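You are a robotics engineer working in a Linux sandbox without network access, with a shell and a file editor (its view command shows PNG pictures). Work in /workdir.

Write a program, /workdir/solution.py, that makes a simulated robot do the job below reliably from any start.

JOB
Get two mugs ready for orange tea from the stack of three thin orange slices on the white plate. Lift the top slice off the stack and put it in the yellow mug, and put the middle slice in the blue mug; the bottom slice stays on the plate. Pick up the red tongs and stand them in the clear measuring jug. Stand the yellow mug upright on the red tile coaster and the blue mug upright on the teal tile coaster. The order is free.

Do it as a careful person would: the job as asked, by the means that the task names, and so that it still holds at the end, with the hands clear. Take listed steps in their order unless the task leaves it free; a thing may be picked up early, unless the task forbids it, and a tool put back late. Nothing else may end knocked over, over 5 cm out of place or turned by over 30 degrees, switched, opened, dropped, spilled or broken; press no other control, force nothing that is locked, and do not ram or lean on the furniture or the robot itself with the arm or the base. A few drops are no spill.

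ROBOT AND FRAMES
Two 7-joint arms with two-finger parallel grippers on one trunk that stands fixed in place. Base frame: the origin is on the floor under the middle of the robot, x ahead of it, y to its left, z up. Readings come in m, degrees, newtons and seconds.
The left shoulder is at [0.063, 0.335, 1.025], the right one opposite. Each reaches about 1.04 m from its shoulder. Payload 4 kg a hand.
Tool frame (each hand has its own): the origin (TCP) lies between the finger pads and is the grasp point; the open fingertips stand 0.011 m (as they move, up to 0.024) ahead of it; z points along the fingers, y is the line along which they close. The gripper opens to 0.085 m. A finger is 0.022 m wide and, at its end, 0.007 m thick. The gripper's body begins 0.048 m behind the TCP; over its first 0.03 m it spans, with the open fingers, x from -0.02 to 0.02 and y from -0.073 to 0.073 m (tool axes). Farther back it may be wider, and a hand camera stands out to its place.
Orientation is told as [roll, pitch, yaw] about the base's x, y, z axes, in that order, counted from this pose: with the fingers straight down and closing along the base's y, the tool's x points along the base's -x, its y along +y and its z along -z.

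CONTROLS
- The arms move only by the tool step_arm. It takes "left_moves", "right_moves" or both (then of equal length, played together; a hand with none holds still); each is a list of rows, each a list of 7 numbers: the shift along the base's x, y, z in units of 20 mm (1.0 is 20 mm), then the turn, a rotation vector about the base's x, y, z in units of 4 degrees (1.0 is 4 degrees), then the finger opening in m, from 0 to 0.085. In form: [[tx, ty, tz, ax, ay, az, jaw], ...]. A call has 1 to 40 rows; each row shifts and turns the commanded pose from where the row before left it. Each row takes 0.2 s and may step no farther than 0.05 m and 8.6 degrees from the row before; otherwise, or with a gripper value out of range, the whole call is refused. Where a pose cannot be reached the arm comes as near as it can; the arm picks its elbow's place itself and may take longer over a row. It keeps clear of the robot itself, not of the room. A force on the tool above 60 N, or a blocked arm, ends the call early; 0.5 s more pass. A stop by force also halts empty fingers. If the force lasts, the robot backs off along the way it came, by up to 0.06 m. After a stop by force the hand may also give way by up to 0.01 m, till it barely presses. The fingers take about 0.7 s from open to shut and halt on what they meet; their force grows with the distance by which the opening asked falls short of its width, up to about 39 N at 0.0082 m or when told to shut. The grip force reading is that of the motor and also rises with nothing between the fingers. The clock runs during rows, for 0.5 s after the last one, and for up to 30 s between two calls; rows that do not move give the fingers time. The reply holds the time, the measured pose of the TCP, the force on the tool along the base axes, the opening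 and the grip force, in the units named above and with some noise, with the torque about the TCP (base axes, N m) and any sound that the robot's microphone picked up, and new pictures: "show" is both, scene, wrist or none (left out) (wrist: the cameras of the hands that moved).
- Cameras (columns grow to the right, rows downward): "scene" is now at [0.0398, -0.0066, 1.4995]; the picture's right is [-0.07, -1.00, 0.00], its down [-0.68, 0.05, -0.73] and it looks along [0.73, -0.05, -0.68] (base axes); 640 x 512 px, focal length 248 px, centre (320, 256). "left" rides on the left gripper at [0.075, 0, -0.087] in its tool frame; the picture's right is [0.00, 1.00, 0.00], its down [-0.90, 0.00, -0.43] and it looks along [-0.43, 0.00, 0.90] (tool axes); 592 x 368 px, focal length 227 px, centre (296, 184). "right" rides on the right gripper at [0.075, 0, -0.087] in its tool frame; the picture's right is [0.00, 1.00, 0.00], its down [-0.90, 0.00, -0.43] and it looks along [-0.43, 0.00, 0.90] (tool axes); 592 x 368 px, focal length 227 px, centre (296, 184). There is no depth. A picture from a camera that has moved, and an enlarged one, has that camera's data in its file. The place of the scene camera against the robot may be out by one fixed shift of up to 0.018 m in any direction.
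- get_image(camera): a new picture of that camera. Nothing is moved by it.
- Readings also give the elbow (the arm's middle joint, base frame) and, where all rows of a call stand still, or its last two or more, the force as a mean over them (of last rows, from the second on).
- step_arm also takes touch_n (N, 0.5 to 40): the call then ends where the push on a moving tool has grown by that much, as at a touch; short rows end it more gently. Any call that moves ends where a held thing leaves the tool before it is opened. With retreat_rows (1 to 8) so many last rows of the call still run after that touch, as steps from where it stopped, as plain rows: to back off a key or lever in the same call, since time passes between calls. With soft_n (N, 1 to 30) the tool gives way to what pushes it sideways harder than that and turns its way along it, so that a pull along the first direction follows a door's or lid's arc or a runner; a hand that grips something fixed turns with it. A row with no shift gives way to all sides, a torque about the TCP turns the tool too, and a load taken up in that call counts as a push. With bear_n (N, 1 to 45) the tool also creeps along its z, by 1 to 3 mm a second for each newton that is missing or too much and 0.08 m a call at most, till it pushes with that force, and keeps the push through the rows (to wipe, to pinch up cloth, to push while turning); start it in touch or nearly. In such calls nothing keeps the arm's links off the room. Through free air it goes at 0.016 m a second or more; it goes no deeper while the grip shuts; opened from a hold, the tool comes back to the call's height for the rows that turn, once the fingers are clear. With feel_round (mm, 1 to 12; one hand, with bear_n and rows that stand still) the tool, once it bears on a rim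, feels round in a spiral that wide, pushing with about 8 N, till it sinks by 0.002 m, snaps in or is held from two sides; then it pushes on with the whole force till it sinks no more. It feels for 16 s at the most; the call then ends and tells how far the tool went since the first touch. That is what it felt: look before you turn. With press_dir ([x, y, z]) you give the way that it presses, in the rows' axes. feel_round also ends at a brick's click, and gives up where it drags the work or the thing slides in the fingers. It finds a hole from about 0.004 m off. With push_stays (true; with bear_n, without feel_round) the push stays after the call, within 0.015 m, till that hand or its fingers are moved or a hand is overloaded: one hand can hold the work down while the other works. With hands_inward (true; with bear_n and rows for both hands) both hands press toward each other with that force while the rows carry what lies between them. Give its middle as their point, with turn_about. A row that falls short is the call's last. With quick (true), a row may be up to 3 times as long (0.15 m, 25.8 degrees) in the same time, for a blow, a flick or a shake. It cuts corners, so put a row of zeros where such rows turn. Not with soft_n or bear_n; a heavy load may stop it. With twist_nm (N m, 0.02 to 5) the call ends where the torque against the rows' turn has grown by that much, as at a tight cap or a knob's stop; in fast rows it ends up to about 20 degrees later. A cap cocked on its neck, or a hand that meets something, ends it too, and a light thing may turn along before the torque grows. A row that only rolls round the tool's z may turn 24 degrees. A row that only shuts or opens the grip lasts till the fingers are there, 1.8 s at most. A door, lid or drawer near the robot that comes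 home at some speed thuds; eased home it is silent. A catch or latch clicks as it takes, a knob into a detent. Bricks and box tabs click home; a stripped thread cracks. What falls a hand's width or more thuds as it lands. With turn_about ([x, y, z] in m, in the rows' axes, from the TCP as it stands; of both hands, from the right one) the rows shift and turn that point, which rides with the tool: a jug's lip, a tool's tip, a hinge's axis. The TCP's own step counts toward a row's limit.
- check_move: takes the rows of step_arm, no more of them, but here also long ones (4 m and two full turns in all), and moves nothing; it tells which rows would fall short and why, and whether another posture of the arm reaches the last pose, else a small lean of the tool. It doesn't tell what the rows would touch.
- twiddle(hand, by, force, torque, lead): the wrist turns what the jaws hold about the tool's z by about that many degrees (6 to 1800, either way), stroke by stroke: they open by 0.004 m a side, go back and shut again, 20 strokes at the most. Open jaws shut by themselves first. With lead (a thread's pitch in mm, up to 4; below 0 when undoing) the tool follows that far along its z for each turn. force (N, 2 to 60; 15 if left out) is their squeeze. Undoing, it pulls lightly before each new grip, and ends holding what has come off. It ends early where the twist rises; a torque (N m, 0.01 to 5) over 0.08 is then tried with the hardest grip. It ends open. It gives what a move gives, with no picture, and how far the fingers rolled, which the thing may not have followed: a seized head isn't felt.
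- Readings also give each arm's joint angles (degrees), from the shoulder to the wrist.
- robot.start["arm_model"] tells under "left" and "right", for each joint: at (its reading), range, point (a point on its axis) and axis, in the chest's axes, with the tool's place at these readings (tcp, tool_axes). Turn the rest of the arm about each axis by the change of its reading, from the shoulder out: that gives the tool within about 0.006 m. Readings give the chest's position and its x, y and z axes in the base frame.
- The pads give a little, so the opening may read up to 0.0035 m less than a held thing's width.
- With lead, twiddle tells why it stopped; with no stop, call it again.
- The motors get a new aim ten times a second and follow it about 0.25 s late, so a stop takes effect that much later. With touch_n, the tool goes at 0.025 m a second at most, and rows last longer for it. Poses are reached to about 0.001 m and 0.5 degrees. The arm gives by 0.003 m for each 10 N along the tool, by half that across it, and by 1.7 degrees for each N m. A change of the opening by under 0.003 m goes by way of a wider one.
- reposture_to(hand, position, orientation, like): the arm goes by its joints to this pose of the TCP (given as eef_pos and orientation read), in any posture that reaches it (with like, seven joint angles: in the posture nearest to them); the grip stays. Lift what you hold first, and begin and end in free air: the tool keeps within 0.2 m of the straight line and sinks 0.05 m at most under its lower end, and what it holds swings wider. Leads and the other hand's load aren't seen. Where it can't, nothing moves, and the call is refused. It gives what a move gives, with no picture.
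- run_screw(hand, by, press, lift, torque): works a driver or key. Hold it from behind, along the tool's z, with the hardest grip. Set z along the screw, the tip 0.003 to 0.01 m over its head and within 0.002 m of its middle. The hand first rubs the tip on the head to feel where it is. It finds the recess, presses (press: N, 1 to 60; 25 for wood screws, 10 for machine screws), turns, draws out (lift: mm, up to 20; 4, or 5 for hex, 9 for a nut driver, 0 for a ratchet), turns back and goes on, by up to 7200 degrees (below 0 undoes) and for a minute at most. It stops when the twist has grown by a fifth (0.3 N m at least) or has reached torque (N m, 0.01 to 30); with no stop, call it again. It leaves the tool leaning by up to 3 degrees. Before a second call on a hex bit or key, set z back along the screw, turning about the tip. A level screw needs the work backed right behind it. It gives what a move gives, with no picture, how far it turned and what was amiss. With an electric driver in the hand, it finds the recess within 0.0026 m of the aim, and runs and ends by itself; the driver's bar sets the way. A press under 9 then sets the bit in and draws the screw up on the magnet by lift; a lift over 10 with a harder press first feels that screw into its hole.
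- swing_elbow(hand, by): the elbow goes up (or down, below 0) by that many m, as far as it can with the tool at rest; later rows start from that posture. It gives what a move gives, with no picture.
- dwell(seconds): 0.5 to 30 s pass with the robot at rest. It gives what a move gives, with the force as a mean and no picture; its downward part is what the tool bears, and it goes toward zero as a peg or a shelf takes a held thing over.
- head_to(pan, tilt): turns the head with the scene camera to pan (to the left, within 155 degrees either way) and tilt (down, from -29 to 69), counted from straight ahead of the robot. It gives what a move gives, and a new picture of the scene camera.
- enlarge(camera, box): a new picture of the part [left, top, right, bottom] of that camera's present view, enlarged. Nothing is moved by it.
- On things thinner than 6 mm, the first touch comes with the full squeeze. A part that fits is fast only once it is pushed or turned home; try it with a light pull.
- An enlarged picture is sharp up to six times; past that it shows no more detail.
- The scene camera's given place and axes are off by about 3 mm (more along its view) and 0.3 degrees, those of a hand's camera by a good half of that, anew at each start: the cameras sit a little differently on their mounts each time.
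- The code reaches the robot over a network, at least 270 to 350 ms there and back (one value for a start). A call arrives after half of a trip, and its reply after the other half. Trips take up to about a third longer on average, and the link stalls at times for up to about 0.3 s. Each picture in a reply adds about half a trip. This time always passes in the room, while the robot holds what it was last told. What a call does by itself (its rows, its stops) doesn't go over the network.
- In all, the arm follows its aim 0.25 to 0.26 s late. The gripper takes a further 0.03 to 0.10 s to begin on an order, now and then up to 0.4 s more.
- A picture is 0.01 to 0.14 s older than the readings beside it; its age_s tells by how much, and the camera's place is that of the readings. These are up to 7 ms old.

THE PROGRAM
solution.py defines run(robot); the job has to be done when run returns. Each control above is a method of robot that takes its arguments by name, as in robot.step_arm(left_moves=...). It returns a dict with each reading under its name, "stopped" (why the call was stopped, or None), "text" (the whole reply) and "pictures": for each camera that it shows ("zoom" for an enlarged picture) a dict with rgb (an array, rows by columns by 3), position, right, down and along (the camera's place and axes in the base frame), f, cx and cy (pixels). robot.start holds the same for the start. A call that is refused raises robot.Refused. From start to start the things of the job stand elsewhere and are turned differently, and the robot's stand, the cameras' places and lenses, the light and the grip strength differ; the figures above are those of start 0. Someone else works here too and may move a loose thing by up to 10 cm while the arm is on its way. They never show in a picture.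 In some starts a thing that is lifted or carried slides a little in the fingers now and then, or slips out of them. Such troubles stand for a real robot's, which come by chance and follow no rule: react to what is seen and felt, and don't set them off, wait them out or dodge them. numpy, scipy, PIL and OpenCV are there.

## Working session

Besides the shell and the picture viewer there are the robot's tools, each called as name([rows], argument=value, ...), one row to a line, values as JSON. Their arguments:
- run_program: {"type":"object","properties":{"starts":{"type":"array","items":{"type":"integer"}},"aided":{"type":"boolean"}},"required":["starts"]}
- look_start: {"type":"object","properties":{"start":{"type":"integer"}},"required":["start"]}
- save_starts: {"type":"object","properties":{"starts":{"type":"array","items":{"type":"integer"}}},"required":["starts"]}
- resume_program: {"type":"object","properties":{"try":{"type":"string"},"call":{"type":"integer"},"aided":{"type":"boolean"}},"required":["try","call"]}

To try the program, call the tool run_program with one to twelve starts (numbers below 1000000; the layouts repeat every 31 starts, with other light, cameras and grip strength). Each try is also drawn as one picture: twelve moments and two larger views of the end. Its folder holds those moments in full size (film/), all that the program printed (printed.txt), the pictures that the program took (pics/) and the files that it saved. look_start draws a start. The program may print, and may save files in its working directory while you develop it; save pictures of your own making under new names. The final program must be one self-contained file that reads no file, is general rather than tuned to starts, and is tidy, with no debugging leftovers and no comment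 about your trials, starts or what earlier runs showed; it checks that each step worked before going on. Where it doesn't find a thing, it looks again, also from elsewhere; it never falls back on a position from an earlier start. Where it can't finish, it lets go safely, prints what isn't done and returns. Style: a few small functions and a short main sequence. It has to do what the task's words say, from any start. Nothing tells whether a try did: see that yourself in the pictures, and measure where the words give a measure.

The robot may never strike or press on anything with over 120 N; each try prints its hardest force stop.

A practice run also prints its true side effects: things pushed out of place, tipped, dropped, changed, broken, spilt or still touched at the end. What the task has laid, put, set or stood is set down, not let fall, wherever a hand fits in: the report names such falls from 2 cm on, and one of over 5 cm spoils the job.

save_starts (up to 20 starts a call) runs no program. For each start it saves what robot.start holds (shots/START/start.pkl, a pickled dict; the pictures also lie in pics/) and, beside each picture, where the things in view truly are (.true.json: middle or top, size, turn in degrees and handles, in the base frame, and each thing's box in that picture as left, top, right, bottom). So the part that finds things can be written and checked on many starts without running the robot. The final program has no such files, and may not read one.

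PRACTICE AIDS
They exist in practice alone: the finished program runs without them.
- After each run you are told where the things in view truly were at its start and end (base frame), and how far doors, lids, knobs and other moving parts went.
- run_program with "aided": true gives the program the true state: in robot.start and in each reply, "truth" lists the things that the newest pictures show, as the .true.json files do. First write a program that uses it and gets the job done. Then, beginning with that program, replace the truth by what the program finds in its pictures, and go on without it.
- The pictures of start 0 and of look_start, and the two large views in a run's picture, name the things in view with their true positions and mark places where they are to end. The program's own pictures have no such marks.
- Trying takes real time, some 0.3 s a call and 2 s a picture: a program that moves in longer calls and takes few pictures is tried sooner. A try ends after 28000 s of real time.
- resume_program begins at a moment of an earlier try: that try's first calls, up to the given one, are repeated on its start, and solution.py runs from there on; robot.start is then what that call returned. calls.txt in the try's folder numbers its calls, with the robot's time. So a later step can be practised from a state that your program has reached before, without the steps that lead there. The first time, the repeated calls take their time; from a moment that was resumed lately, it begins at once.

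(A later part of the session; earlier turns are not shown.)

run_program(starts=[1,12,13,15,16,17,18,19,0,4,11,14], aided=true)

```text
start 1: the program ran to its end; ended at 458 s after 143 calls; force stops 0; side effects: none; picture: runs/009_start1/film.png
truly, at the start (base frame, m): orange slice middle [0.56, -0.27, 0.9], turned 90.0 degrees; mug middle [0.632, 0.03, 0.92], turned 42.0 degrees; orange slice middle [0.56, -0.27, 0.892], turned 90.0 degrees; mug middle [0.487, -0.009, 0.92], turned 83.0 degrees; tongs middle [0.642, 0.285, 0.89], turned 90.0 degrees; measuring jug middle [0.48, 0.386, 0.947], turned -112.0 degrees; tile coaster middle [0.751, 0.236, 0.879], turned -95.0 degrees; tile coaster middle [0.768, -0.148, 0.879], turned -84.0 degrees; orange slice middle [0.56, -0.27, 0.884], turned 90.0 degrees; fruit plate middle [0.577, -0.24, 0.884], turned 90.0 degrees
truly, at the end (base frame, m): orange slice middle [0.751, 0.236, 0.893], turned 104.0 degrees; mug middle [0.763, 0.249, 0.928], turned 45.0 degrees; mug middle [0.769, -0.131, 0.928], turned 83.0 degrees; tongs middle [0.527, 0.405, 1.015], turned -14.0 degrees; measuring jug middle [0.48, 0.386, 0.947], turned -112.0 degrees; tile coaster middle [0.751, 0.236, 0.879], turned -95.0 degrees; tile coaster middle [0.768, -0.148, 0.879], turned -84.0 degrees; repellent bottle middle [0.58, 0.685, 0.953], turned 16.0 degrees; candle jar lid middle [0.675, 0.67, 0.97], turned 90.0 degrees; hand gel bottle middle [0.585, 0.61, 0.975], turned -18.0 degrees; coffee bag middle [0.62, -0.94, 0.937], turned 75.0 degrees; tea tin lid middle [0.652, 0.59, 0.948], turned 90.0 degrees; citronella candle jar middle [0.675, 0.67, 0.925], turned 90.0 degrees; tea tin middle [0.652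, 0.59, 0.914], turned 90.0 degrees; rattan tray middle [0.72, 0.64, 0.902], turned -180.0 degrees
truly, parts that move: plate drawer slides from 0 (shut) to 425 (open) mm: 0 at the start, 0 to 0 on the way, 0 at the end; linen top drawer slides from 0 (shut) to 425 (open) mm: 0 at the start, 0 to 0 on the way, 0 at the end
Not done: nothing

start 12: the program ran to its end; ended at 901 s after 252 calls; force stops 0; side effects: slice on the floor; picture: runs/009_start12/film.png
truly, at the start (base frame, m): orange slice middle [0.515, -0.36, 0.9], turned 90.0 degrees; mug middle [0.478, 0.141, 0.92], turned -89.0 degrees; orange slice middle [0.515, -0.36, 0.892], turned 90.0 degrees; mug middle [0.543, -0.09, 0.92], turned -162.0 degrees; tongs middle [0.731, 0.268, 0.89], turned -53.0 degrees; measuring jug middle [0.47, 0.345, 0.947], turned -110.0 degrees; tile coaster middle [0.843, 0.063, 0.879], turned -4.0 degrees; tile coaster middle [0.768, -0.114, 0.879], turned 76.0 degrees; fruit plate middle [0.532, -0.33, 0.884], turned 90.0 degrees; orange slice middle [0.515, -0.36, 0.884], turned 90.0 degrees
truly, at the end (base frame, m): orange slice middle [0.306, -0.013, 0.004], turned 81.0 degrees; mug middle [0.829, 0.047, 0.928], turned -125.0 degrees; orange slice middle [0.513, -0.36, 0.892], turned 90.0 degrees; mug middle [0.751, -0.118, 0.928], turned -162.0 degrees; tongs middle [0.497, 0.401, 1.01], turned -90.0 degrees; measuring jug middle [0.47, 0.345, 0.947], turned -110.0 degrees; tile coaster middle [0.843, 0.063, 0.879], turned -4.0 degrees; tile coaster middle [0.768, -0.114, 0.879], turned 76.0 degrees; repellent bottle middle [0.58, 0.635, 0.953], turned 16.0 degrees; candle jar lid middle [0.675, 0.62, 0.97], turned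 90.0 degrees; hand gel bottle middle [0.585, 0.56, 0.975], turned -18.0 degrees; citronella candle jar middle [0.675, 0.62, 0.925], turned 90.0 degrees; tea tin lid middle [0.652, 0.54, 0.948], turned 90.0 degrees; tea tin middle [0.652, 0.54, 0.914], turned 90.0 degrees; rattan tray middle [0.72, 0.59, 0.902], turned -180.0 degrees
truly, parts that move: plate drawer slides from 0 (shut) to 425 (open) mm: 0 at the start, 0 to 0 on the way, 0 at the end
Trouble: the right arm fell short or was stopped: stopped in row 18 (right hand): the held thing left the tool; the commanded pose is now the measured one.
Trouble: the right arm fell short or was stopped: stopped in row 16 (right hand): the held thing left the tool; the commanded pose is now the measured one.
Trouble: the stack is not as high as it should be.
Trouble: the stack is not as high as it should be.
Trouble: the stack is not as high as it should be.
Trouble: the stack is not as high as it should be.
Trouble: the stack is not as high as it should be.
.arm.aim))
    ~~~~~~~~~~~~~^^^^^^^^^^^^^^^^^^^^^
  File "solution.py", line 646, in move
    if self.send(track([self.aim, *goals], step)[1:]):
       ~~~~~~~~~^^^^^^^^^^^^^^^^^^^^^^^^^^^^^^^^^^^^^
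  File "solution.py", line 639, in send
    self.reading = self.robot.step_arm(**{f"{self.side}_moves": rows[first:first + 40].tolist()}, **options)
                   ~~~~~~~~~~~~~~~~~~~^^^^^^^^^^^^^^^^^^^^^^^^^^^^^^^^^^^^^^^^^^^^^^^^^^^^^^^^^^^^^^^^^^^^^^
  File "solution.py", line 1259, in step_arm
    if s.clock > CLOCK_CAP: raise _Cap()
                            ^^^^^^^^^^^^
<run_path>._Cap

start 13: the program ran to its end; ended at 469 s after 142 calls; force stops 0; side effects: none; picture: runs/009_start13/film.png
truly, at the start (base frame, m): orange slice middle [0.494, -0.41, 0.9], turned 90.0 degrees; mug middle [0.473, 0.079, 0.92], turned -127.0 degrees; orange slice middle [0.494, -0.41, 0.892], turned 90.0 degrees; mug middle [0.446, -0.142, 0.92], turned -93.0 degrees; tongs middle [0.669, 0.25, 0.89], turned -69.0 degrees; measuring jug middle [0.481, 0.281, 0.947], turned -138.0 degrees; tile coaster middle [0.755, 0.038, 0.879], turned -124.0 degrees; tile coaster middle [0.567, -0.096, 0.879], turned 178.0 degrees; fruit plate middle [0.511, -0.38, 0.884], turned 90.0 degrees
truly, at the end (base frame, m): orange slice middle [0.753, 0.039, 0.893], turned 100.0 degrees; mug middle [0.744, 0.024, 0.928], turned -123.0 degrees; mug middle [0.564, -0.114, 0.928], turned -97.0 degrees; tongs middle [0.517, 0.326, 1.009], turned -101.0 degrees; measuring jug middle [0.482, 0.281, 0.947], turned -138.0 degrees; tile coaster middle [0.755, 0.038, 0.879], turned -124.0 degrees; tile coaster middle [0.567, -0.096, 0.879], turned 178.0 degrees; repellent bottle middle [0.58, 0.585, 0.953], turned 16.0 degrees; candle jar lid middle [0.675, 0.57, 0.97], turned 90.0 degrees; hand gel bottle middle [0.585, 0.51, 0.975], turned -18.0 degrees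; coffee bag middle [0.62, -1.04, 0.937], turned 75.0 degrees; citronella candle jar middle [0.675, 0.57, 0.925], turned 90.0 degrees; tea tin lid middle [0.652, 0.49, 0.948], turned 90.0 degrees
truly, parts that move: plate drawer slides from 0 (shut) to 425 (open) mm: 0 at the start, 0 to 0 on the way, 0 at the end
Not done: nothing

start 15: the program ran to its end; ended at 480 s after 143 calls; force stops 0; side effects: none; picture: runs/009_start15/film.png
truly, at the start (base frame, m): orange slice middle [0.56, -0.332, 0.9], turned 90.0 degrees; mug middle [0.532, 0.154, 0.92], turned -7.0 degrees; orange slice middle [0.56, -0.332, 0.892], turned 90.0 degrees; mug middle [0.446, -0.081, 0.92], turned -87.0 degrees; tongs middle [0.718, 0.426, 0.89], turned 107.0 degrees; measuring jug middle [0.517, 0.408, 0.947], turned -71.0 degrees; tile coaster middle [0.77, 0.092, 0.879], turned -48.0 degrees; tile coaster middle [0.857, -0.055, 0.879], turned -162.0 degrees
truly, at the end (base frame, m): orange slice middle [0.771, 0.092, 0.893], turned 94.0 degrees; mug middle [0.788, 0.091, 0.928], turned -4.0 degrees; mug middle [0.869, -0.069, 0.928], turned -51.0 degrees; tongs middle [0.533, 0.401, 1.021], turned -120.0 degrees; measuring jug middle [0.572, 0.416, 0.947], turned -72.0 degrees; tile coaster middle [0.77, 0.092, 0.879], turned -48.0 degrees; tile coaster middle [0.857, -0.055, 0.879], turned -162.0 degrees; repellent bottle middle [0.58, 0.735, 0.953], turned 16.0 degrees; hand gel bottle middle [0.585, 0.66, 0.975], turned -18.0 degrees; candle jar lid middle [0.675, 0.72, 0.97], turned 90.0 degrees; coffee bag middle [0.62, -0.89, 0.937], turned 75.0 degrees; tea tin lid middle [0.652, 0.64, 0.948], turned 90.0 degrees; citronella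 candle jar middle [0.675, 0.72, 0.925], turned 90.0 degrees; tea tin middle [0.652, 0.64, 0.914], turned 90.0 degrees; rattan tray middle [0.72, 0.69, 0.902], turned -180.0 degrees; rattan coaster middle [0.829, 0.689, 0.919], turned 78.0 degrees
truly, parts that move: plate drawer slides from 0 (shut) to 425 (open) mm: 0 at the start, 0 to 0 on the way, 0 at the end
Not done: nothing

start 16: the program ran to its end; ended at 477 s after 143 calls; force stops 0; side effects: none; picture: runs/009_start16/film.png
truly, at the start (base frame, m): orange slice middle [0.593, -0.31, 0.9], turned 90.0 degrees; mug middle [0.527, 0.213, 0.92], turned -4.0 degrees; orange slice middle [0.593, -0.31, 0.892], turned 90.0 degrees; mug middle [0.573, -0.046, 0.92], turned 175.0 degrees; tongs middle [0.771, 0.381, 0.89], turned 67.0 degrees; measuring jug middle [0.482, 0.432, 0.947], turned 91.0 degrees; tile coaster middle [0.835, 0.03, 0.879], turned 119.0 degrees; tile coaster middle [0.818, -0.12, 0.879], turned 68.0 degrees; orange slice middle [0.593, -0.31, 0.884], turned 90.0 degrees; fruit plate middle [0.61, -0.28, 0.884], turned 90.0 degrees
truly, at the end (base frame, m): orange slice middle [0.833, 0.031, 0.893], turned 96.0 degrees; mug middle [0.85, 0.031, 0.928], turned 0.0 degrees; mug middle [0.798, -0.119, 0.928], turned 175.0 degrees; tongs middle [0.444, 0.435, 1.011], turned -39.0 degrees; measuring jug middle [0.482, 0.432, 0.947], turned 91.0 degrees; tile coaster middle [0.835, 0.03, 0.879], turned 119.0 degrees; tile coaster middle [0.818, -0.12, 0.879], turned 67.0 degrees; repellent bottle middle [0.58, 0.685, 0.953], turned 16.0 degrees; candle jar lid middle [0.675, 0.67, 0.97], turned 90.0 degrees; hand gel bottle middle [0.585, 0.61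, 0.975], turned -18.0 degrees; coffee bag middle [0.62, -0.94, 0.937], turned 75.0 degrees; tea tin lid middle [0.652, 0.59, 0.948], turned 90.0 degrees; citronella candle jar middle [0.675, 0.67, 0.925], turned 90.0 degrees; tea tin middle [0.652, 0.59, 0.914], turned 90.0 degrees; rattan tray middle [0.72, 0.64, 0.902], turned -180.0 degrees
truly, parts that move: plate drawer slides from 0 (shut) to 425 (open) mm: 0 at the start, 0 to 0 on the way, 0 at the end; linen top drawer slides from 0 (shut) to 425 (open) mm: 0 at the start, 0 to 0 on the way, 0 at the end
Not done: nothing

start 17: the program ran to its end; ended at 460 s after 143 calls; force stops 0; side effects: none; picture: runs/009_start17/film.png
truly, at the start (base frame, m): orange slice middle [0.56, -0.442, 0.9], turned 90.0 degrees; mug middle [0.509, -0.049, 0.92], turned -173.0 degrees; orange slice middle [0.56, -0.442, 0.892], turned 90.0 degrees; mug middle [0.481, -0.181, 0.92], turned -96.0 degrees; tongs middle [0.825, 0.187, 0.89], turned -95.0 degrees; measuring jug middle [0.503, 0.153, 0.947], turned -146.0 degrees; tile coaster middle [0.711, 0.084, 0.879], turned 9.0 degrees; tile coaster middle [0.691, -0.052, 0.879], turned 77.0 degrees
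truly, at the end (base frame, m): orange slice middle [0.711, 0.083, 0.893], turned 89.0 degrees; mug middle [0.694, 0.08, 0.928], turned -172.0 degrees; orange slice middle [0.689, -0.053, 0.893], turned 95.0 degrees; mug middle [0.69, -0.07, 0.928], turned -88.0 degrees; tongs middle [0.527, 0.12, 1.011], turned 133.0 degrees; measuring jug middle [0.503, 0.153, 0.947], turned -146.0 degrees; tile coaster middle [0.711, 0.084, 0.879], turned 9.0 degrees; tile coaster middle [0.691, -0.052, 0.879], turned 76.0 degrees; repellent bottle middle [0.58, 0.635, 0.953], turned 16.0 degrees; candle jar lid middle [0.675, 0.62, 0.97], turned 90.0 degrees; hand gel bottle middle [0.585, 0.56, 0.975], turned -18.0 degrees; coffee bag middle [0.62, -0.99, 0.937], turned 75.0 degrees; citronella candle jar middle [0.675, 0.62, 0.925], turned 90.0 degrees; tea tin lid middle [0.652, 0.54, 0.948], turned 90.0 degrees; tea tin middle [0.652, 0.54, 0.914], turned 90.0 degrees; rattan tray middle [0.72, 0.59, 0.902], turned -180.0 degrees
truly, parts that move: cutlery top drawer slides from 0 (shut) to 425 (open) mm: 0 at the start, 0 to 0 on the way, 0 at the end; plate drawer slides from 0 (shut) to 425 (open) mm: 0 at the start, 0 to 0 on the way, 0 at the end
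Not done: nothing

start 18: the program ran to its end; ended at 470 s after 143 calls; force stops 0; side effects: none; picture: runs/009_start18/film.png
truly, at the start (base frame, m): orange slice middle [0.56, -0.414, 0.9], turned 90.0 degrees; mug middle [0.481, 0.026, 0.92], turned -15.0 degrees; orange slice middle [0.56, -0.414, 0.892], turned 90.0 degrees; mug middle [0.544, -0.174, 0.92], turned 53.0 degrees; tongs middle [0.624, 0.135, 0.89], turned -91.0 degrees; measuring jug middle [0.491, 0.311, 0.947], turned -70.0 degrees; tile coaster middle [0.786, 0.1, 0.879], turned 23.0 degrees; tile coaster middle [0.802, -0.289, 0.879], turned 28.0 degrees
truly, at the end (base frame, m): orange slice middle [0.784, 0.1, 0.893], turned 90.0 degrees; mug middle [0.802, 0.096, 0.928], turned -11.0 degrees; mug middle [0.813, -0.273, 0.928], turned 57.0 degrees; tongs middle [0.526, 0.329, 1.009], turned -153.0 degrees; measuring jug middle [0.491, 0.311, 0.947], turned -70.0 degrees; tile coaster middle [0.786, 0.1, 0.879], turned 23.0 degrees; tile coaster middle [0.802, -0.289, 0.879], turned 28.0 degrees; repellent bottle middle [0.58, 0.685, 0.953], turned 16.0 degrees; candle jar lid middle [0.675, 0.67, 0.97], turned 90.0 degrees; hand gel bottle middle [0.585, 0.61, 0.975], turned -18.0 degrees; coffee bag middle [0.62, -0.94, 0.937], turned 75.0 degrees; tea tin lid middle [0.652, 0.59, 0.948], turned 90.0 degrees; citronella candle jar middle [0.675, 0.67, 0.925], turned 90.0 degrees; tea tin middle [0.652, 0.59, 0.914], turned 90.0 degrees; rattan tray middle [0.72, 0.64, 0.902], turned -180.0 degrees
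truly, parts that move: cutlery top drawer slides from 0 (shut) to 425 (open) mm: 0 at the start, 0 to 0 on the way, 0 at the end; plate drawer slides from 0 (shut) to 425 (open) mm: 0 at the start, 0 to 0 on the way, 0 at the end; linen top drawer slides from 0 (shut) to 425 (open) mm: 0 at the start, 0 to 0 on the way, 0 at the end
Not done: nothing

start 19: the program ran to its end; ended at 466 s after 143 calls; force stops 0; side effects: none; picture: runs/009_start19/film.png
truly, at the start (base frame, m): orange slice middle [0.669, -0.36, 0.9], turned 90.0 degrees; mug middle [0.57, 0.07, 0.92], turned -173.0 degrees; orange slice middle [0.669, -0.36, 0.892], turned 90.0 degrees; mug middle [0.477, -0.203, 0.92], turned -61.0 degrees; tongs middle [0.773, 0.303, 0.89], turned -46.0 degrees; measuring jug middle [0.567, 0.226, 0.947], turned 100.0 degrees; tile coaster middle [0.799, -0.09, 0.879], turned 158.0 degrees; tile coaster middle [0.887, -0.254, 0.879], turned -166.0 degrees
truly, at the end (base frame, m): mug middle [0.78, -0.091, 0.928], turned -168.0 degrees; mug middle [0.901, -0.265, 0.928], turned -37.0 degrees; tongs middle [0.606, 0.236, 1.011], turned -124.0 degrees; measuring jug middle [0.567, 0.226, 0.947], turned 100.0 degrees; tile coaster middle [0.799, -0.09, 0.879], turned 158.0 degrees; tile coaster middle [0.887, -0.254, 0.879], turned -166.0 degrees; repellent bottle middle [0.58, 0.635, 0.953], turned 16.0 degrees; candle jar lid middle [0.675, 0.62, 0.97], turned 90.0 degrees; hand gel bottle middle [0.585, 0.56, 0.975], turned -18.0 degrees; coffee bag middle [0.62, -0.99, 0.937], turned 75.0 degrees; citronella candle jar middle [0.675, 0.62, 0.925], turned 90.0 degrees; tea tin lid middle [0.652, 0.54, 0.948], turned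 90.0 degrees; tea tin middle [0.652, 0.54, 0.914], turned 90.0 degrees; rattan tray middle [0.72, 0.59, 0.902], turned -180.0 degrees
truly, parts that move: plate drawer slides from 0 (shut) to 425 (open) mm: 0 at the start, 0 to 0 on the way, 0 at the end
Not done: nothing

start 0: the program ran to its end; ended at 462 s after 143 calls; force stops 0; side effects: none; picture: runs/009_start0/film.png
truly, at the start (base frame, m): orange slice middle [0.56, -0.431, 0.9], turned 90.0 degrees; mug middle [0.49, -0.004, 0.92], turned -19.0 degrees; orange slice middle [0.56, -0.431, 0.892], turned 90.0 degrees; mug middle [0.498, -0.174, 0.92], turned -103.0 degrees; tongs middle [0.776, 0.157, 0.89], turned 16.0 degrees; measuring jug middle [0.505, 0.231, 0.947], turned 120.0 degrees; tile coaster middle [0.848, -0.088, 0.879], turned 41.0 degrees; tile coaster middle [0.648, -0.089, 0.879], turned 79.0 degrees
truly, at the end (base frame, m): mug middle [0.864, -0.095, 0.928], turned -26.0 degrees; orange slice middle [0.647, -0.088, 0.893], turned 91.0 degrees; mug middle [0.645, -0.106, 0.928], turned -99.0 degrees; tongs middle [0.48, 0.241, 1.008], turned -56.0 degrees; measuring jug middle [0.505, 0.23, 0.947], turned 120.0 degrees; tile coaster middle [0.848, -0.088, 0.879], turned 41.0 degrees; tile coaster middle [0.648, -0.089, 0.879], turned 79.0 degrees; repellent bottle middle [0.58, 0.635, 0.953], turned 16.0 degrees; candle jar lid middle [0.675, 0.62, 0.97], turned 90.0 degrees; hand gel bottle middle [0.585, 0.56, 0.975], turned -18.0 degrees; coffee bag middle [0.62, -0.99, 0.937], turned 75.0 degrees; citronella candle jar middle [0.675, 0.62, 0.925], turned 90.0 degrees; tea tin lid middle [0.652, 0.54, 0.948], turned 90.0 degrees;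 tea tin middle [0.652, 0.54, 0.914], turned 90.0 degrees; rattan tray middle [0.72, 0.59, 0.902], turned -180.0 degrees
truly, parts that move: cutlery top drawer slides from 0 (shut) to 425 (open) mm: 0 at the start, 0 to 0 on the way, 0 at the end; plate drawer slides from 0 (shut) to 425 (open) mm: 0 at the start, 0 to 0 on the way, 0 at the end; linen top drawer slides from 0 (shut) to 425 (open) mm: 0 at the start, 0 to 0 on the way, 0 at the end
Not done: nothing

start 4: the program ran to its end; ended at 488 s after 143 calls; force stops 0; side effects: none; picture: runs/009_start4/film.png
truly, at the start (base frame, m): orange slice middle [0.698, -0.46, 0.9], turned 90.0 degrees; mug middle [0.597, -0.015, 0.92], turned 71.0 degrees; orange slice middle [0.698, -0.46, 0.892], turned 90.0 degrees; mug middle [0.624, -0.163, 0.92], turned 170.0 degrees; tongs middle [0.983, 0.226, 0.89], turned -146.0 degrees; measuring jug middle [0.515, 0.227, 0.947], turned -108.0 degrees; tile coaster middle [0.932, -0.098, 0.879], turned 156.0 degrees; tile coaster middle [0.978, -0.225, 0.879], turned -97.0 degrees
truly, at the end (base frame, m): mug middle [0.948, -0.092, 0.928], turned 22.0 degrees; mug middle [0.961, -0.22, 0.928], turned 159.0 degrees; tongs middle [0.478, 0.222, 1.022], turned -138.0 degrees; measuring jug middle [0.515, 0.227, 0.947], turned -108.0 degrees; tile coaster middle [0.932, -0.098, 0.879], turned 156.0 degrees; tile coaster middle [0.978, -0.225, 0.879], turned -97.0 degrees; repellent bottle middle [0.58, 0.535, 0.953], turned 16.0 degrees; candle jar lid middle [0.675, 0.52, 0.97], turned 90.0 degrees; hand gel bottle middle [0.585, 0.46, 0.975], turned -18.0 degrees; coffee bag middle [0.62, -1.09, 0.937], turned 75.0 degrees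; citronella candle jar middle [0.675, 0.52, 0.925], turned 90.0 degrees
truly, parts that move: plate drawer slides from 0 (shut) to 425 (open) mm: 0 at the start, 0 to 0 on the way, 0 at the end; cutlery top drawer slides from 0 (shut) to 425 (open) mm: 0 at the start, 0 to 0 on the way, 0 at the end
Not done: nothing

start 11: the program ran to its end; ended at 490 s after 143 calls; force stops 0; side effects: none; picture: runs/009_start11/film.png
truly, at the start (base frame, m): orange slice middle [0.652, -0.36, 0.9], turned 90.0 degrees; mug middle [0.468, 0.12, 0.92], turned -163.0 degrees; orange slice middle [0.652, -0.36, 0.892], turned 90.0 degrees; mug middle [0.553, -0.1, 0.92], turned 128.0 degrees; tongs middle [0.792, 0.147, 0.89], turned 95.0 degrees; measuring jug middle [0.57, 0.299, 0.947], turned -137.0 degrees; tile coaster middle [0.897, 0.127, 0.879], turned 106.0 degrees; tile coaster middle [0.93, -0.009, 0.879], turned -56.0 degrees
truly, at the end (base frame, m): orange slice middle [0.893, 0.124, 0.893], turned 72.0 degrees; mug middle [0.876, 0.125, 0.928], turned 178.0 degrees; mug middle [0.92, 0.002, 0.928], turned 133.0 degrees; tongs middle [0.626, 0.317, 1.018], turned -12.0 degrees; measuring jug middle [0.571, 0.299, 0.947], turned -137.0 degrees; tile coaster middle [0.897, 0.127, 0.879], turned 106.0 degrees; tile coaster middle [0.93, -0.009, 0.879], turned -56.0 degrees; repellent bottle middle [0.58, 0.635, 0.953], turned 16.0 degrees; candle jar lid middle [0.675, 0.62, 0.97], turned 90.0 degrees; hand gel bottle middle [0.585, 0.56, 0.975], turned -18.0 degrees; coffee bag middle [0.62, -0.99, 0.937], turned 75.0 degrees; citronella candle jar middle [0.675, 0.62, 0.925], turned 90.0 degrees; tea tin lid middle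 [0.652, 0.54, 0.948], turned 90.0 degrees; tea tin middle [0.652, 0.54, 0.914], turned 90.0 degrees; rattan tray middle [0.72, 0.59, 0.902], turned -180.0 degrees
truly, parts that move: plate drawer slides from 0 (shut) to 425 (open) mm: 0 at the start, 0 to 0 on the way, 0 at the end; linen top drawer slides from 0 (shut) to 425 (open) mm: 0 at the start, 0 to 0 on the way, 0 at the end
Not done: nothing

start 14: the program ran to its end; ended at 901 s after 275 calls; force stops 0; side effects: none; picture: runs/009_start14/film.png
truly, at the start (base frame, m): orange slice middle [0.717, -0.41, 0.9], turned 90.0 degrees; mug middle [0.511, -0.016, 0.92], turned -24.0 degrees; orange slice middle [0.717, -0.41, 0.892], turned 90.0 degrees; mug middle [0.674, -0.111, 0.92], turned 89.0 degrees; tongs middle [0.891, 0.092, 0.89], turned -70.0 degrees; measuring jug middle [0.653, 0.291, 0.947], turned 58.0 degrees; tile coaster middle [0.708, 0.081, 0.879], turned 91.0 degrees; tile coaster middle [0.944, -0.138, 0.879], turned 144.0 degrees
truly, at the end (base frame, m): mug middle [0.724, 0.073, 0.928], turned -24.0 degrees; mug middle [0.677, -0.111, 0.92], turned 88.0 degrees; tongs middle [0.891, 0.092, 0.89], turned -70.0 degrees; measuring jug middle [0.653, 0.291, 0.947], turned 58.0 degrees; tile coaster middle [0.708, 0.081, 0.879], turned 91.0 degrees; tile coaster middle [0.944, -0.138, 0.879], turned 144.0 degrees; tea tin lid middle [0.652, 0.49, 0.948], turned 90.0 degrees; rattan coaster middle [0.829, 0.539, 0.919], turned 78.0 degrees; rattan coaster middle [0.83, 0.539, 0.911], turned 102.0 degrees; tea tin middle [0.652, 0.49, 0.914], turned 90.0 degrees; rattan coaster middle [0.83, 0.54, 0.903], turned 21.0 degrees; rattan coaster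 middle [0.829, 0.54, 0.895], turned 78.0 degrees; coffee bag middle [0.62, -1.04, 0.937], turned 75.0 degrees; rattan coaster middle [0.83, 0.54, 0.887], turned 42.0 degrees; rattan tray middle [0.72, 0.54, 0.902], turned -180.0 degrees; hand gel bottle middle [0.585, 0.51, 0.975], turned -18.0 degrees
truly, parts that move: plate drawer slides from 0 (shut) to 425 (open) mm: 0 at the start, 0 to 0 on the way, 0 at the end; cutlery top drawer slides from 0 (shut) to 425 (open) mm: 0 at the start, 0 to 0 on the way, 0 at the end
Trouble: the right arm fell short or was stopped: None.
Trouble: the right arm fell short or was stopped: None.
Trouble: the right arm fell short or was stopped: None.
Trouble: the tongs is not where it was.
Trouble: the tongs is not where it was.
Trouble: the tongs is not where it was.
.arm.aim))
    ~~~~~~~~~~~~~^^^^^^^^^^^^^^^^^^^^^
  File "solution.py", line 646, in move
    if self.send(track([self.aim, *goals], step)[1:]):
       ~~~~~~~~~^^^^^^^^^^^^^^^^^^^^^^^^^^^^^^^^^^^^^
  File "solution.py", line 639, in send
    self.reading = self.robot.step_arm(**{f"{self.side}_moves": rows[first:first + 40].tolist()}, **options)
                   ~~~~~~~~~~~~~~~~~~~^^^^^^^^^^^^^^^^^^^^^^^^^^^^^^^^^^^^^^^^^^^^^^^^^^^^^^^^^^^^^^^^^^^^^^
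  File "solution.py", line 1259, in step_arm
    if s.clock > CLOCK_CAP: raise _Cap()
                            ^^^^^^^^^^^^
<run_path>._Cap
```

```bash
cd /workdir; python3 lg.py 009_start12 0 125 | cut -c1-190 | grep -v -E "F (red|teal|plate|tongs|jug)" | head -120
```

```text
 T orange slice [0.515, -0.36, 0.9] yaw 90.0 tilt 0 [0.896, 0.904]
 T mug [0.478, 0.141, 0.92] yaw -89.0 tilt 0 [0.875, 0.965]
 T orange slice [0.515, -0.36, 0.892] yaw 90.0 tilt 0 [0.888, 0.896]
 T mug [0.543, -0.09, 0.92] yaw -162.0 tilt 0 [0.875, 0.965]
 T tongs [0.731, 0.268, 0.89] yaw -53.0 tilt 0 [0.875, 0.905]
 T measuring jug [0.47, 0.345, 0.947] yaw -110.0 tilt 0 [0.875, 1.02]
 T tile coaster [0.843, 0.063, 0.879] yaw -4.0 tilt 0 [0.875, 0.883]
 T tile coaster [0.768, -0.114, 0.879] yaw 76.0 tilt 0 [0.875, 0.883]
 T fruit plate [0.532, -0.33, 0.884] yaw 90.0 tilt 0 [0.875, 0.892]
 T orange slice [0.515, -0.36, 0.884] yaw 90.0 tilt 0 [0.88, 0.888]
6 t32 both 19 [0.5156, 0.7855, 1.2203] [0.5151, -0.7859, 1.2228] J [-175 -34 -88 83 -70 56 48] [-175 -35 -86 83 -72 57 48] left hand out of reach, approached as far as the arm can: row 16 (r
ERRAND a slice in the yellow mug
 PLAN left 1.77 [ 0.514 -0.357 0.92 ] az-60 t30 xaz-60 0.4s
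 PLAN right 0.45 [ 0.516 -0.36 0.917] az0 t0 xaz60 0.4s
7 t45 reposture_to right [0.5, -0.8504, 1.2195]
8 t49 r 18 [ 0.478 -0.424 1.061] err [-0.2 0.5 0.8] jaw 0.080 w 0.0808 g 0 F [0 -0 -1]
9 t51 swing_elbow right [0.4779, -0.4241, 1.0609]
10 t52 r 1 look [ 0.478 -0.424 1.061] err [-0.1 0.4 0.7] jaw 0.080 w 0.0808 g 0 F [-1 -0 0]
 F stack [ 0.514 -0.3585 0.904 ] 0 m0.97 d[-1.5 1.0 0.0] 0.0s
 PLAN right 0.45 [ 0.514 -0.358 0.917] az0 t0 xaz60 0.5s
11 t57 r 15 touch [ 0.476 -0.425 0.991] err [-0.4 -1.0 -0.1] jaw 0.080 w 0.0808 g 0 F [-0 0 0]
12 t58 r 1 look [ 0.476 -0.425 0.991] err [-0.4 -1.0 0.1] jaw 0.080 w 0.0808 g 0 F [0 -0 -0]
 F stack [ 0.5145 -0.359 0.904 ] 0 m0.96 d[0.5 -0.5 0.0] 0.0s
 PLAN right 0.45 [ 0.514 -0.359 0.917] az0 t0 xaz60 0.5s
13 t62 r 10 [ 0.513 -0.36 0.945] err [-1.6 -0.9 0.6] jaw 0.000 w 0.0000 g 21 F [-0 1 0]
14 t65 r 25 touch [ 0.515 -0.36 0.927] err [-1.0 -1.9 30.3] jaw 0.000 w 0.0000 g 16 F [1 0 1] TOUCH r11
15 t66 r 2 [ 0.514 -0.36 0.936] err [-0.3 0.0 0.5] jaw 0.000 w 0.0000 g 22 F [-0 0 0]
 TOP 0.0282 [ 0.5142 -0.3589]
16 t68 r 2 [ 0.514 -0.36 0.935] err [-0.3 0.0 0.3] jaw 0.080 w 0.0806 g 0 F [-0 1 -0]
17 t71 r 10 touch [ 0.515 -0.36 0.919] err [0.7 -0.8 0.1] jaw 0.080 w 0.0806 g 0 F [0 0 -0]
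18 t73 r 3 touch [ 0.514 -0.358 0.916] err [0.4 -0.4 -0.4] jaw 0.080 w 0.0806 g 0 F [0 1 0]
19 t75 r 2 [ 0.514 -0.359 0.916] err [0.7 -0.8 0.4] jaw 0.052 w 0.0556 g 11 F [0 -1 1]
20 t77 r 5 [ 0.514 -0.359 0.94 ] err [0.3 -0.5 -0.5] jaw 0.052 w 0.0556 g 11 F [0 1 -1]
 T orange slice [0.513, -0.359, 0.924] yaw 90.0 tilt 0 [0.92, 0.928] tool [-0.7 -0.5 16.5]
 PLACE [0.474 0.157 0.995] az60 t8 xaz60 0.0s
21 t81 r 29 [ 0.497 -0.177 1.099] err [20.4 -242.9 -1.1] jaw 0.052 w 0.0547 g 0 F [-0 1 0] J [10 20 -11 73 2 86 39] stopped in row 18 (right hand): the held thing left the tool
 T orange slice [0.503, -0.184, 0.879] yaw 88.0 tilt 0 [0.875, 0.883] dist 0.22
TROUBLE the right arm fell short or was stopped: stopped in row 18 (right hand): the held thing left the tool
22 t83 r 2 [ 0.498 -0.179 1.099] err [1.1 -1.4 -0.3] jaw 0.080 w 0.0808 g 0 F [-0 -0 1]
23 t86 r 12 [ 0.462 -0.241 1.174] err [0.1 -2.1 0.6] jaw 0.080 w 0.0808 g 0 F [-0 -0 -0]
 PLACE [0.474 0.157 0.995] az60 t8 xaz60 0.0s
24 t89 r 11 [0.443 0.102 1.071] err [0.6 -1.8 0.7] jaw 0.080 w 0.0808 g 0 F [0 -1 0]
25 t90 r 1 look [0.443 0.102 1.071] err [0.7 -2.1 1.4] jaw 0.080 w 0.0808 g 0 F [-1 -1 0]
 V ruddiness 0.09
26 t92 r 1 [0.443 0.102 1.071] err [0.7 -2.1 1.3] jaw 0.085 w 0.0854 g 0 F [0 -0 -0]
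27 t98 r 27 [ 0.502 -0.853 1.219] err [2.4 -2.7 -0.9] jaw 0.085 w 0.0854 g 0 F [-0 0 -0]
END False
33 t122 both 19 [0.5148, 0.7866, 1.2192] [0.5135, -0.7878, 1.2179] J [-176 -33 -90 83 -70 55 48] [-175 -35 -86 84 -73 57 49] left hand out of reach, approached as far as the arm can: row 16 
 F stray slice [ 0.503 -0.1825 0.895 ] 0 m0.75 0.2s
ERRAND a slice in the yellow mug
 PLAN left 1.38 [ 0.504 -0.187 0.909] az-75 t10 xaz-75 0.4s
 PLAN right 0.71 [ 0.503 -0.182 0.908] az0 t0 xaz105 0.4s
37 t145 reposture_to right [0.5001, -0.8501, 1.2194]
38 t151 r 25 [ 0.524 -0.255 1.058] err [1.7 0.2 -1.5] jaw 0.080 w 0.0803 g 0 F [0 -1 1]
39 t153 swing_elbow right [0.5242, -0.2551, 1.0588]
40 t154 r 1 look [ 0.524 -0.255 1.059] err [1.9 -0.3 -1.3] jaw 0.080 w 0.0803 g 0 F [-1 1 -0]
 F stack [ 0.5115 -0.357 0.904 ] 0 m0.88 d[-2.0 1.5 0.0] 0.0s
 F stray slice [ 0.502 -0.182 0.895] 0 m0.92 d[-1.0 0.5 0.0] 0.0s
 PLAN right 0.70 [ 0.502 -0.182 0.908] az0 t0 xaz105 0.4s
41 t159 r 17 touch [ 0.52 -0.255 0.984] err [0.9 -0.9 0.1] jaw 0.080 w 0.0803 g 0 F [0 0 0]
42 t160 r 1 look [ 0.52 -0.255 0.984] err [0.9 -0.9 0.3] jaw 0.080 w 0.0803 g 0 F [-0 -0 -0]
 F stack [ 0.512 -0.3585 0.904 ] 0 m0.86 d[0.5 -1.5 0.0] 0.0s
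 F stray slice [ 0.502 -0.1825 0.895 ] 0 m0.87 d[0.0 -0.5 0.0] 0.0s
 PLAN right 0.70 [ 0.502 -0.182 0.908] az0 t0 xaz105 0.5s
43 t164 r 10 [ 0.502 -0.184 0.944] err [-0.3 -1.7 0.2] jaw 0.000 w 0.0001 g 21 F [-0 -0 0]
44 t169 r 25 touch [ 0.502 -0.182 0.907] err [-0.5 -1.0 9.5] jaw 0.000 w 0.0001 g 16 F [0 -0 1] TOUCH r21
45 t170 r 2 [ 0.502 -0.182 0.915] err [0.1 0.0 0.2] jaw 0.000 w 0.0001 g 21 F [-1 0 -0]
 TOP 0.0078 [ 0.502 -0.1825]
46 t172 r 2 [ 0.502 -0.182 0.915] err [0.0 0.0 0.7] jaw 0.080 w 0.0806 g 0 F [-0 0 -0]
47 t175 r 11 touch [ 0.502 -0.182 0.897] err [-0.3 0.3 0.8] jaw 0.080 w 0.0806 g 0 F [0 0 0]
48 t177 r 3 touch [ 0.502 -0.182 0.895] err [-0.2 0.8 1.7] jaw 0.080 w 0.0806 g 0 F [0 0 1]
49 t179 r 2 [ 0.502 -0.182 0.895] err [-0.1 0.8 1.5] jaw 0.052 w 0.0560 g 10 F [-0 1 1]
50 t181 r 5 [ 0.503 -0.182 0.92 ] err [0.5 0.3 1.3] jaw 0.052 w 0.0560 g 10 F [-0 -0 -0]
 T orange slice [0.503, -0.185, 0.904] yaw 88.0 tilt 1 [0.899, 0.908] tool [-2.5 -0.5 15.6]
 PLACE [0.475 0.157 0.995] az105 t8 xaz105 0.0s
51 t185 r 19 [ 0.41 -0.001 0.972] err [-7.6 -73.2 -20.2] jaw 0.052 w 0.0512 g 0 F [-1 2 0] J [33 26 -12 88 1 65 62] stopped in row 16 (right hand): the held thing left the tool
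 T orange slice [0.307, -0.013, 0.023] yaw 80.0 tilt 167 [0.011, 0.035] dist 0.95
TROUBLE the right arm fell short or was stopped: stopped in row 16 (right hand): the held thing left the tool
52 t186 r 2 [ 0.41 -0.003 0.972] err [0.4 -2.1 0.4] jaw 0.080 w 0.0799 g 0 F [-1 0 -1]
 T orange slice [0.306, -0.013, 0.004] yaw 81.0 tilt 180 [0.0, 0.008] dist 0.97
53 t190 r 12 [ 0.428 -0.068 1.047] err [0.2 -1.1 0.3] jaw 0.080 w 0.0799 g 0 F [-0 -0 1]
 PLACE [0.475 0.157 0.995] az105 t8 xaz105 0.0s
54 t192 r 7 [0.49 0.096 1.07 ] err [-1.2 -0.9 0.0] jaw 0.080 w 0.0799 g 0 F [1 0 0]
55 t193 r 1 look [0.49 0.096 1.07 ] err [-1.4 -1.0 0.1] jaw 0.080 w 0.0799 g 0 F [-0 -0 -0]
 V ruddiness 0.08
56 t195 r 1 [0.49 0.096 1.07 ] err [-1.4 -1.0 0.0] jaw 0.085 w 0.0848 g 0 F [0 0 -0]
57 t201 r 27 [ 0.5 -0.851 1.218] err [0.0 -1.0 -1.8] jaw 0.085 w 0.0848 g 0 F [-0 0 -1]
END False
63 t226 both 19 [0.5159, 0.7852, 1.2208] [0.5167, -0.7859, 1.2203] J [-175 -33 -89 83 -70 55 48] [-176 -34 -89 83 -70 55 48] left hand out of reach, approached as far as the arm can: row 16 
ERRAND a slice in the yellow mug
 PLAN left 1.90 [ 0.512 -0.356 0.92 ] az-60 t30 xaz-60 0.4s
 PLAN right 0.71 [ 0.516 -0.355 0.918] az60 t10 xaz60 0.4s
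67 t248 reposture_to right [0.4999, -0.8497, 1.2202]
68 t253 r 18 [ 0.485 -0.405 1.06 ] err [-1.4 0.1 0.3] jaw 0.080 w 0.0797 g 0 F [0 -0 0]
69 t255 swing_elbow right [0.4847, -0.4057, 1.0605]
70 t256 r 1 look [ 0.485 -0.406 1.06 ] err [-1.5 -0.4 0.4] jaw 0.080 w 0.0797 g 0 F [0 -0 -0]
 F stack [ 0.5135 -0.358 0.904 ] 0 m0.90 d[0.0 0.5 0.0] 0.1s
 PLAN right 0.63 [ 0.516 -0.354 0.918] az60 t10 xaz60 1.0s
71 t261 r 15 touch [ 0.488 -0.404 0.994] err [-0.2 1.0 0.5] jaw 0.080 w 0.0797 g 0 F [-0 -1 -1]
72 t262 r 1 look [ 0.488 -0.404 0.994] err [-0.2 1.0 0.6] jaw 0.080 w 0.0797 g 0 F [-0 0 -0]
 F stack [ 0.514 -0.3585 0.904 ] 0 m0.92 d[0.5 -0.5 0.0] 0.0s
 PLAN right 0.63 [ 0.516 -0.355 0.918] az60 t10 xaz60 0.7s
73 t266 r 9 [ 0.517 -0.353 0.945] err [1.2 1.8 -0.9] jaw 0.000 w 0.0000 g 18 F [0 -0 0]
74 t270 r 25 touch [ 0.514 -0.356 0.921] err [-0.0 1.3 21.2] jaw 0.000 w 0.0000 g 16 F [0 0 1] TOUCH r15
75 t271 r 2 [ 0.515 -0.357 0.93 ] err [0.8 -1.3 0.5] jaw 0.000 w 0.0000 g 18 F [-0 0 -1]
 TOP 0.0207 [ 0.5139 -0.3582]
TROUBLE the stack is not as high as it should be
76 t273 r 2 [ 0.515 -0.357 0.929] err [0.7 -1.2 0.3] jaw 0.080 w 0.0809 g 0 F [0 -1 0]
77 t276 r 11 [ 0.484 -0.407 1.004] err [-1.5 -0.7 -0.4] jaw 0.080 w 0.0809 g 0 F [1 1 0]
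 PLACE [0.477 0.163 0.992] az60 t10 xaz60 0.0s
78 t280 r 15 [0.446 0.114 1.066] err [-0.9 1.7 -1.5] jaw 0.080 w 0.0809 g 0 F [-1 0 -0]
79 t281 r 1 look [0.446 0.114 1.066] err [-1.0 1.8 -1.1] jaw 0.080 w 0.0809 g 0 F [0 -1 1]
 V ruddiness 0.04
80 t283 r 1 [0.446 0.114 1.066] err [-1.0 1.8 -1.2] jaw 0.085 w 0.0852 g 0 F [-1 0 0]
81 t289 r 26 [ 0.497 -0.852 1.22 ] err [-3.1 -2.1 0.4] jaw 0.085 w 0.0852 g 0 F [-0 1 1]
END False
87 t313 both 19 [0.5139, 0.787, 1.2204] [0.5146, -0.7874, 1.2185] J [-176 -33 -89 83 -70 56 48] [-176 -34 -89 83 -70 55 48] left hand out of reach, approached as far as the arm can: row 16 (
ERRAND the yellow mug on the red coaster
 PLAN left 1.04 [0.474 0.159 0.945] az-48 t35 xaz-48 0.1s
 PLAN right 0.48 [0.474 0.159 0.949] az72 t45 xaz72 0.1s
```

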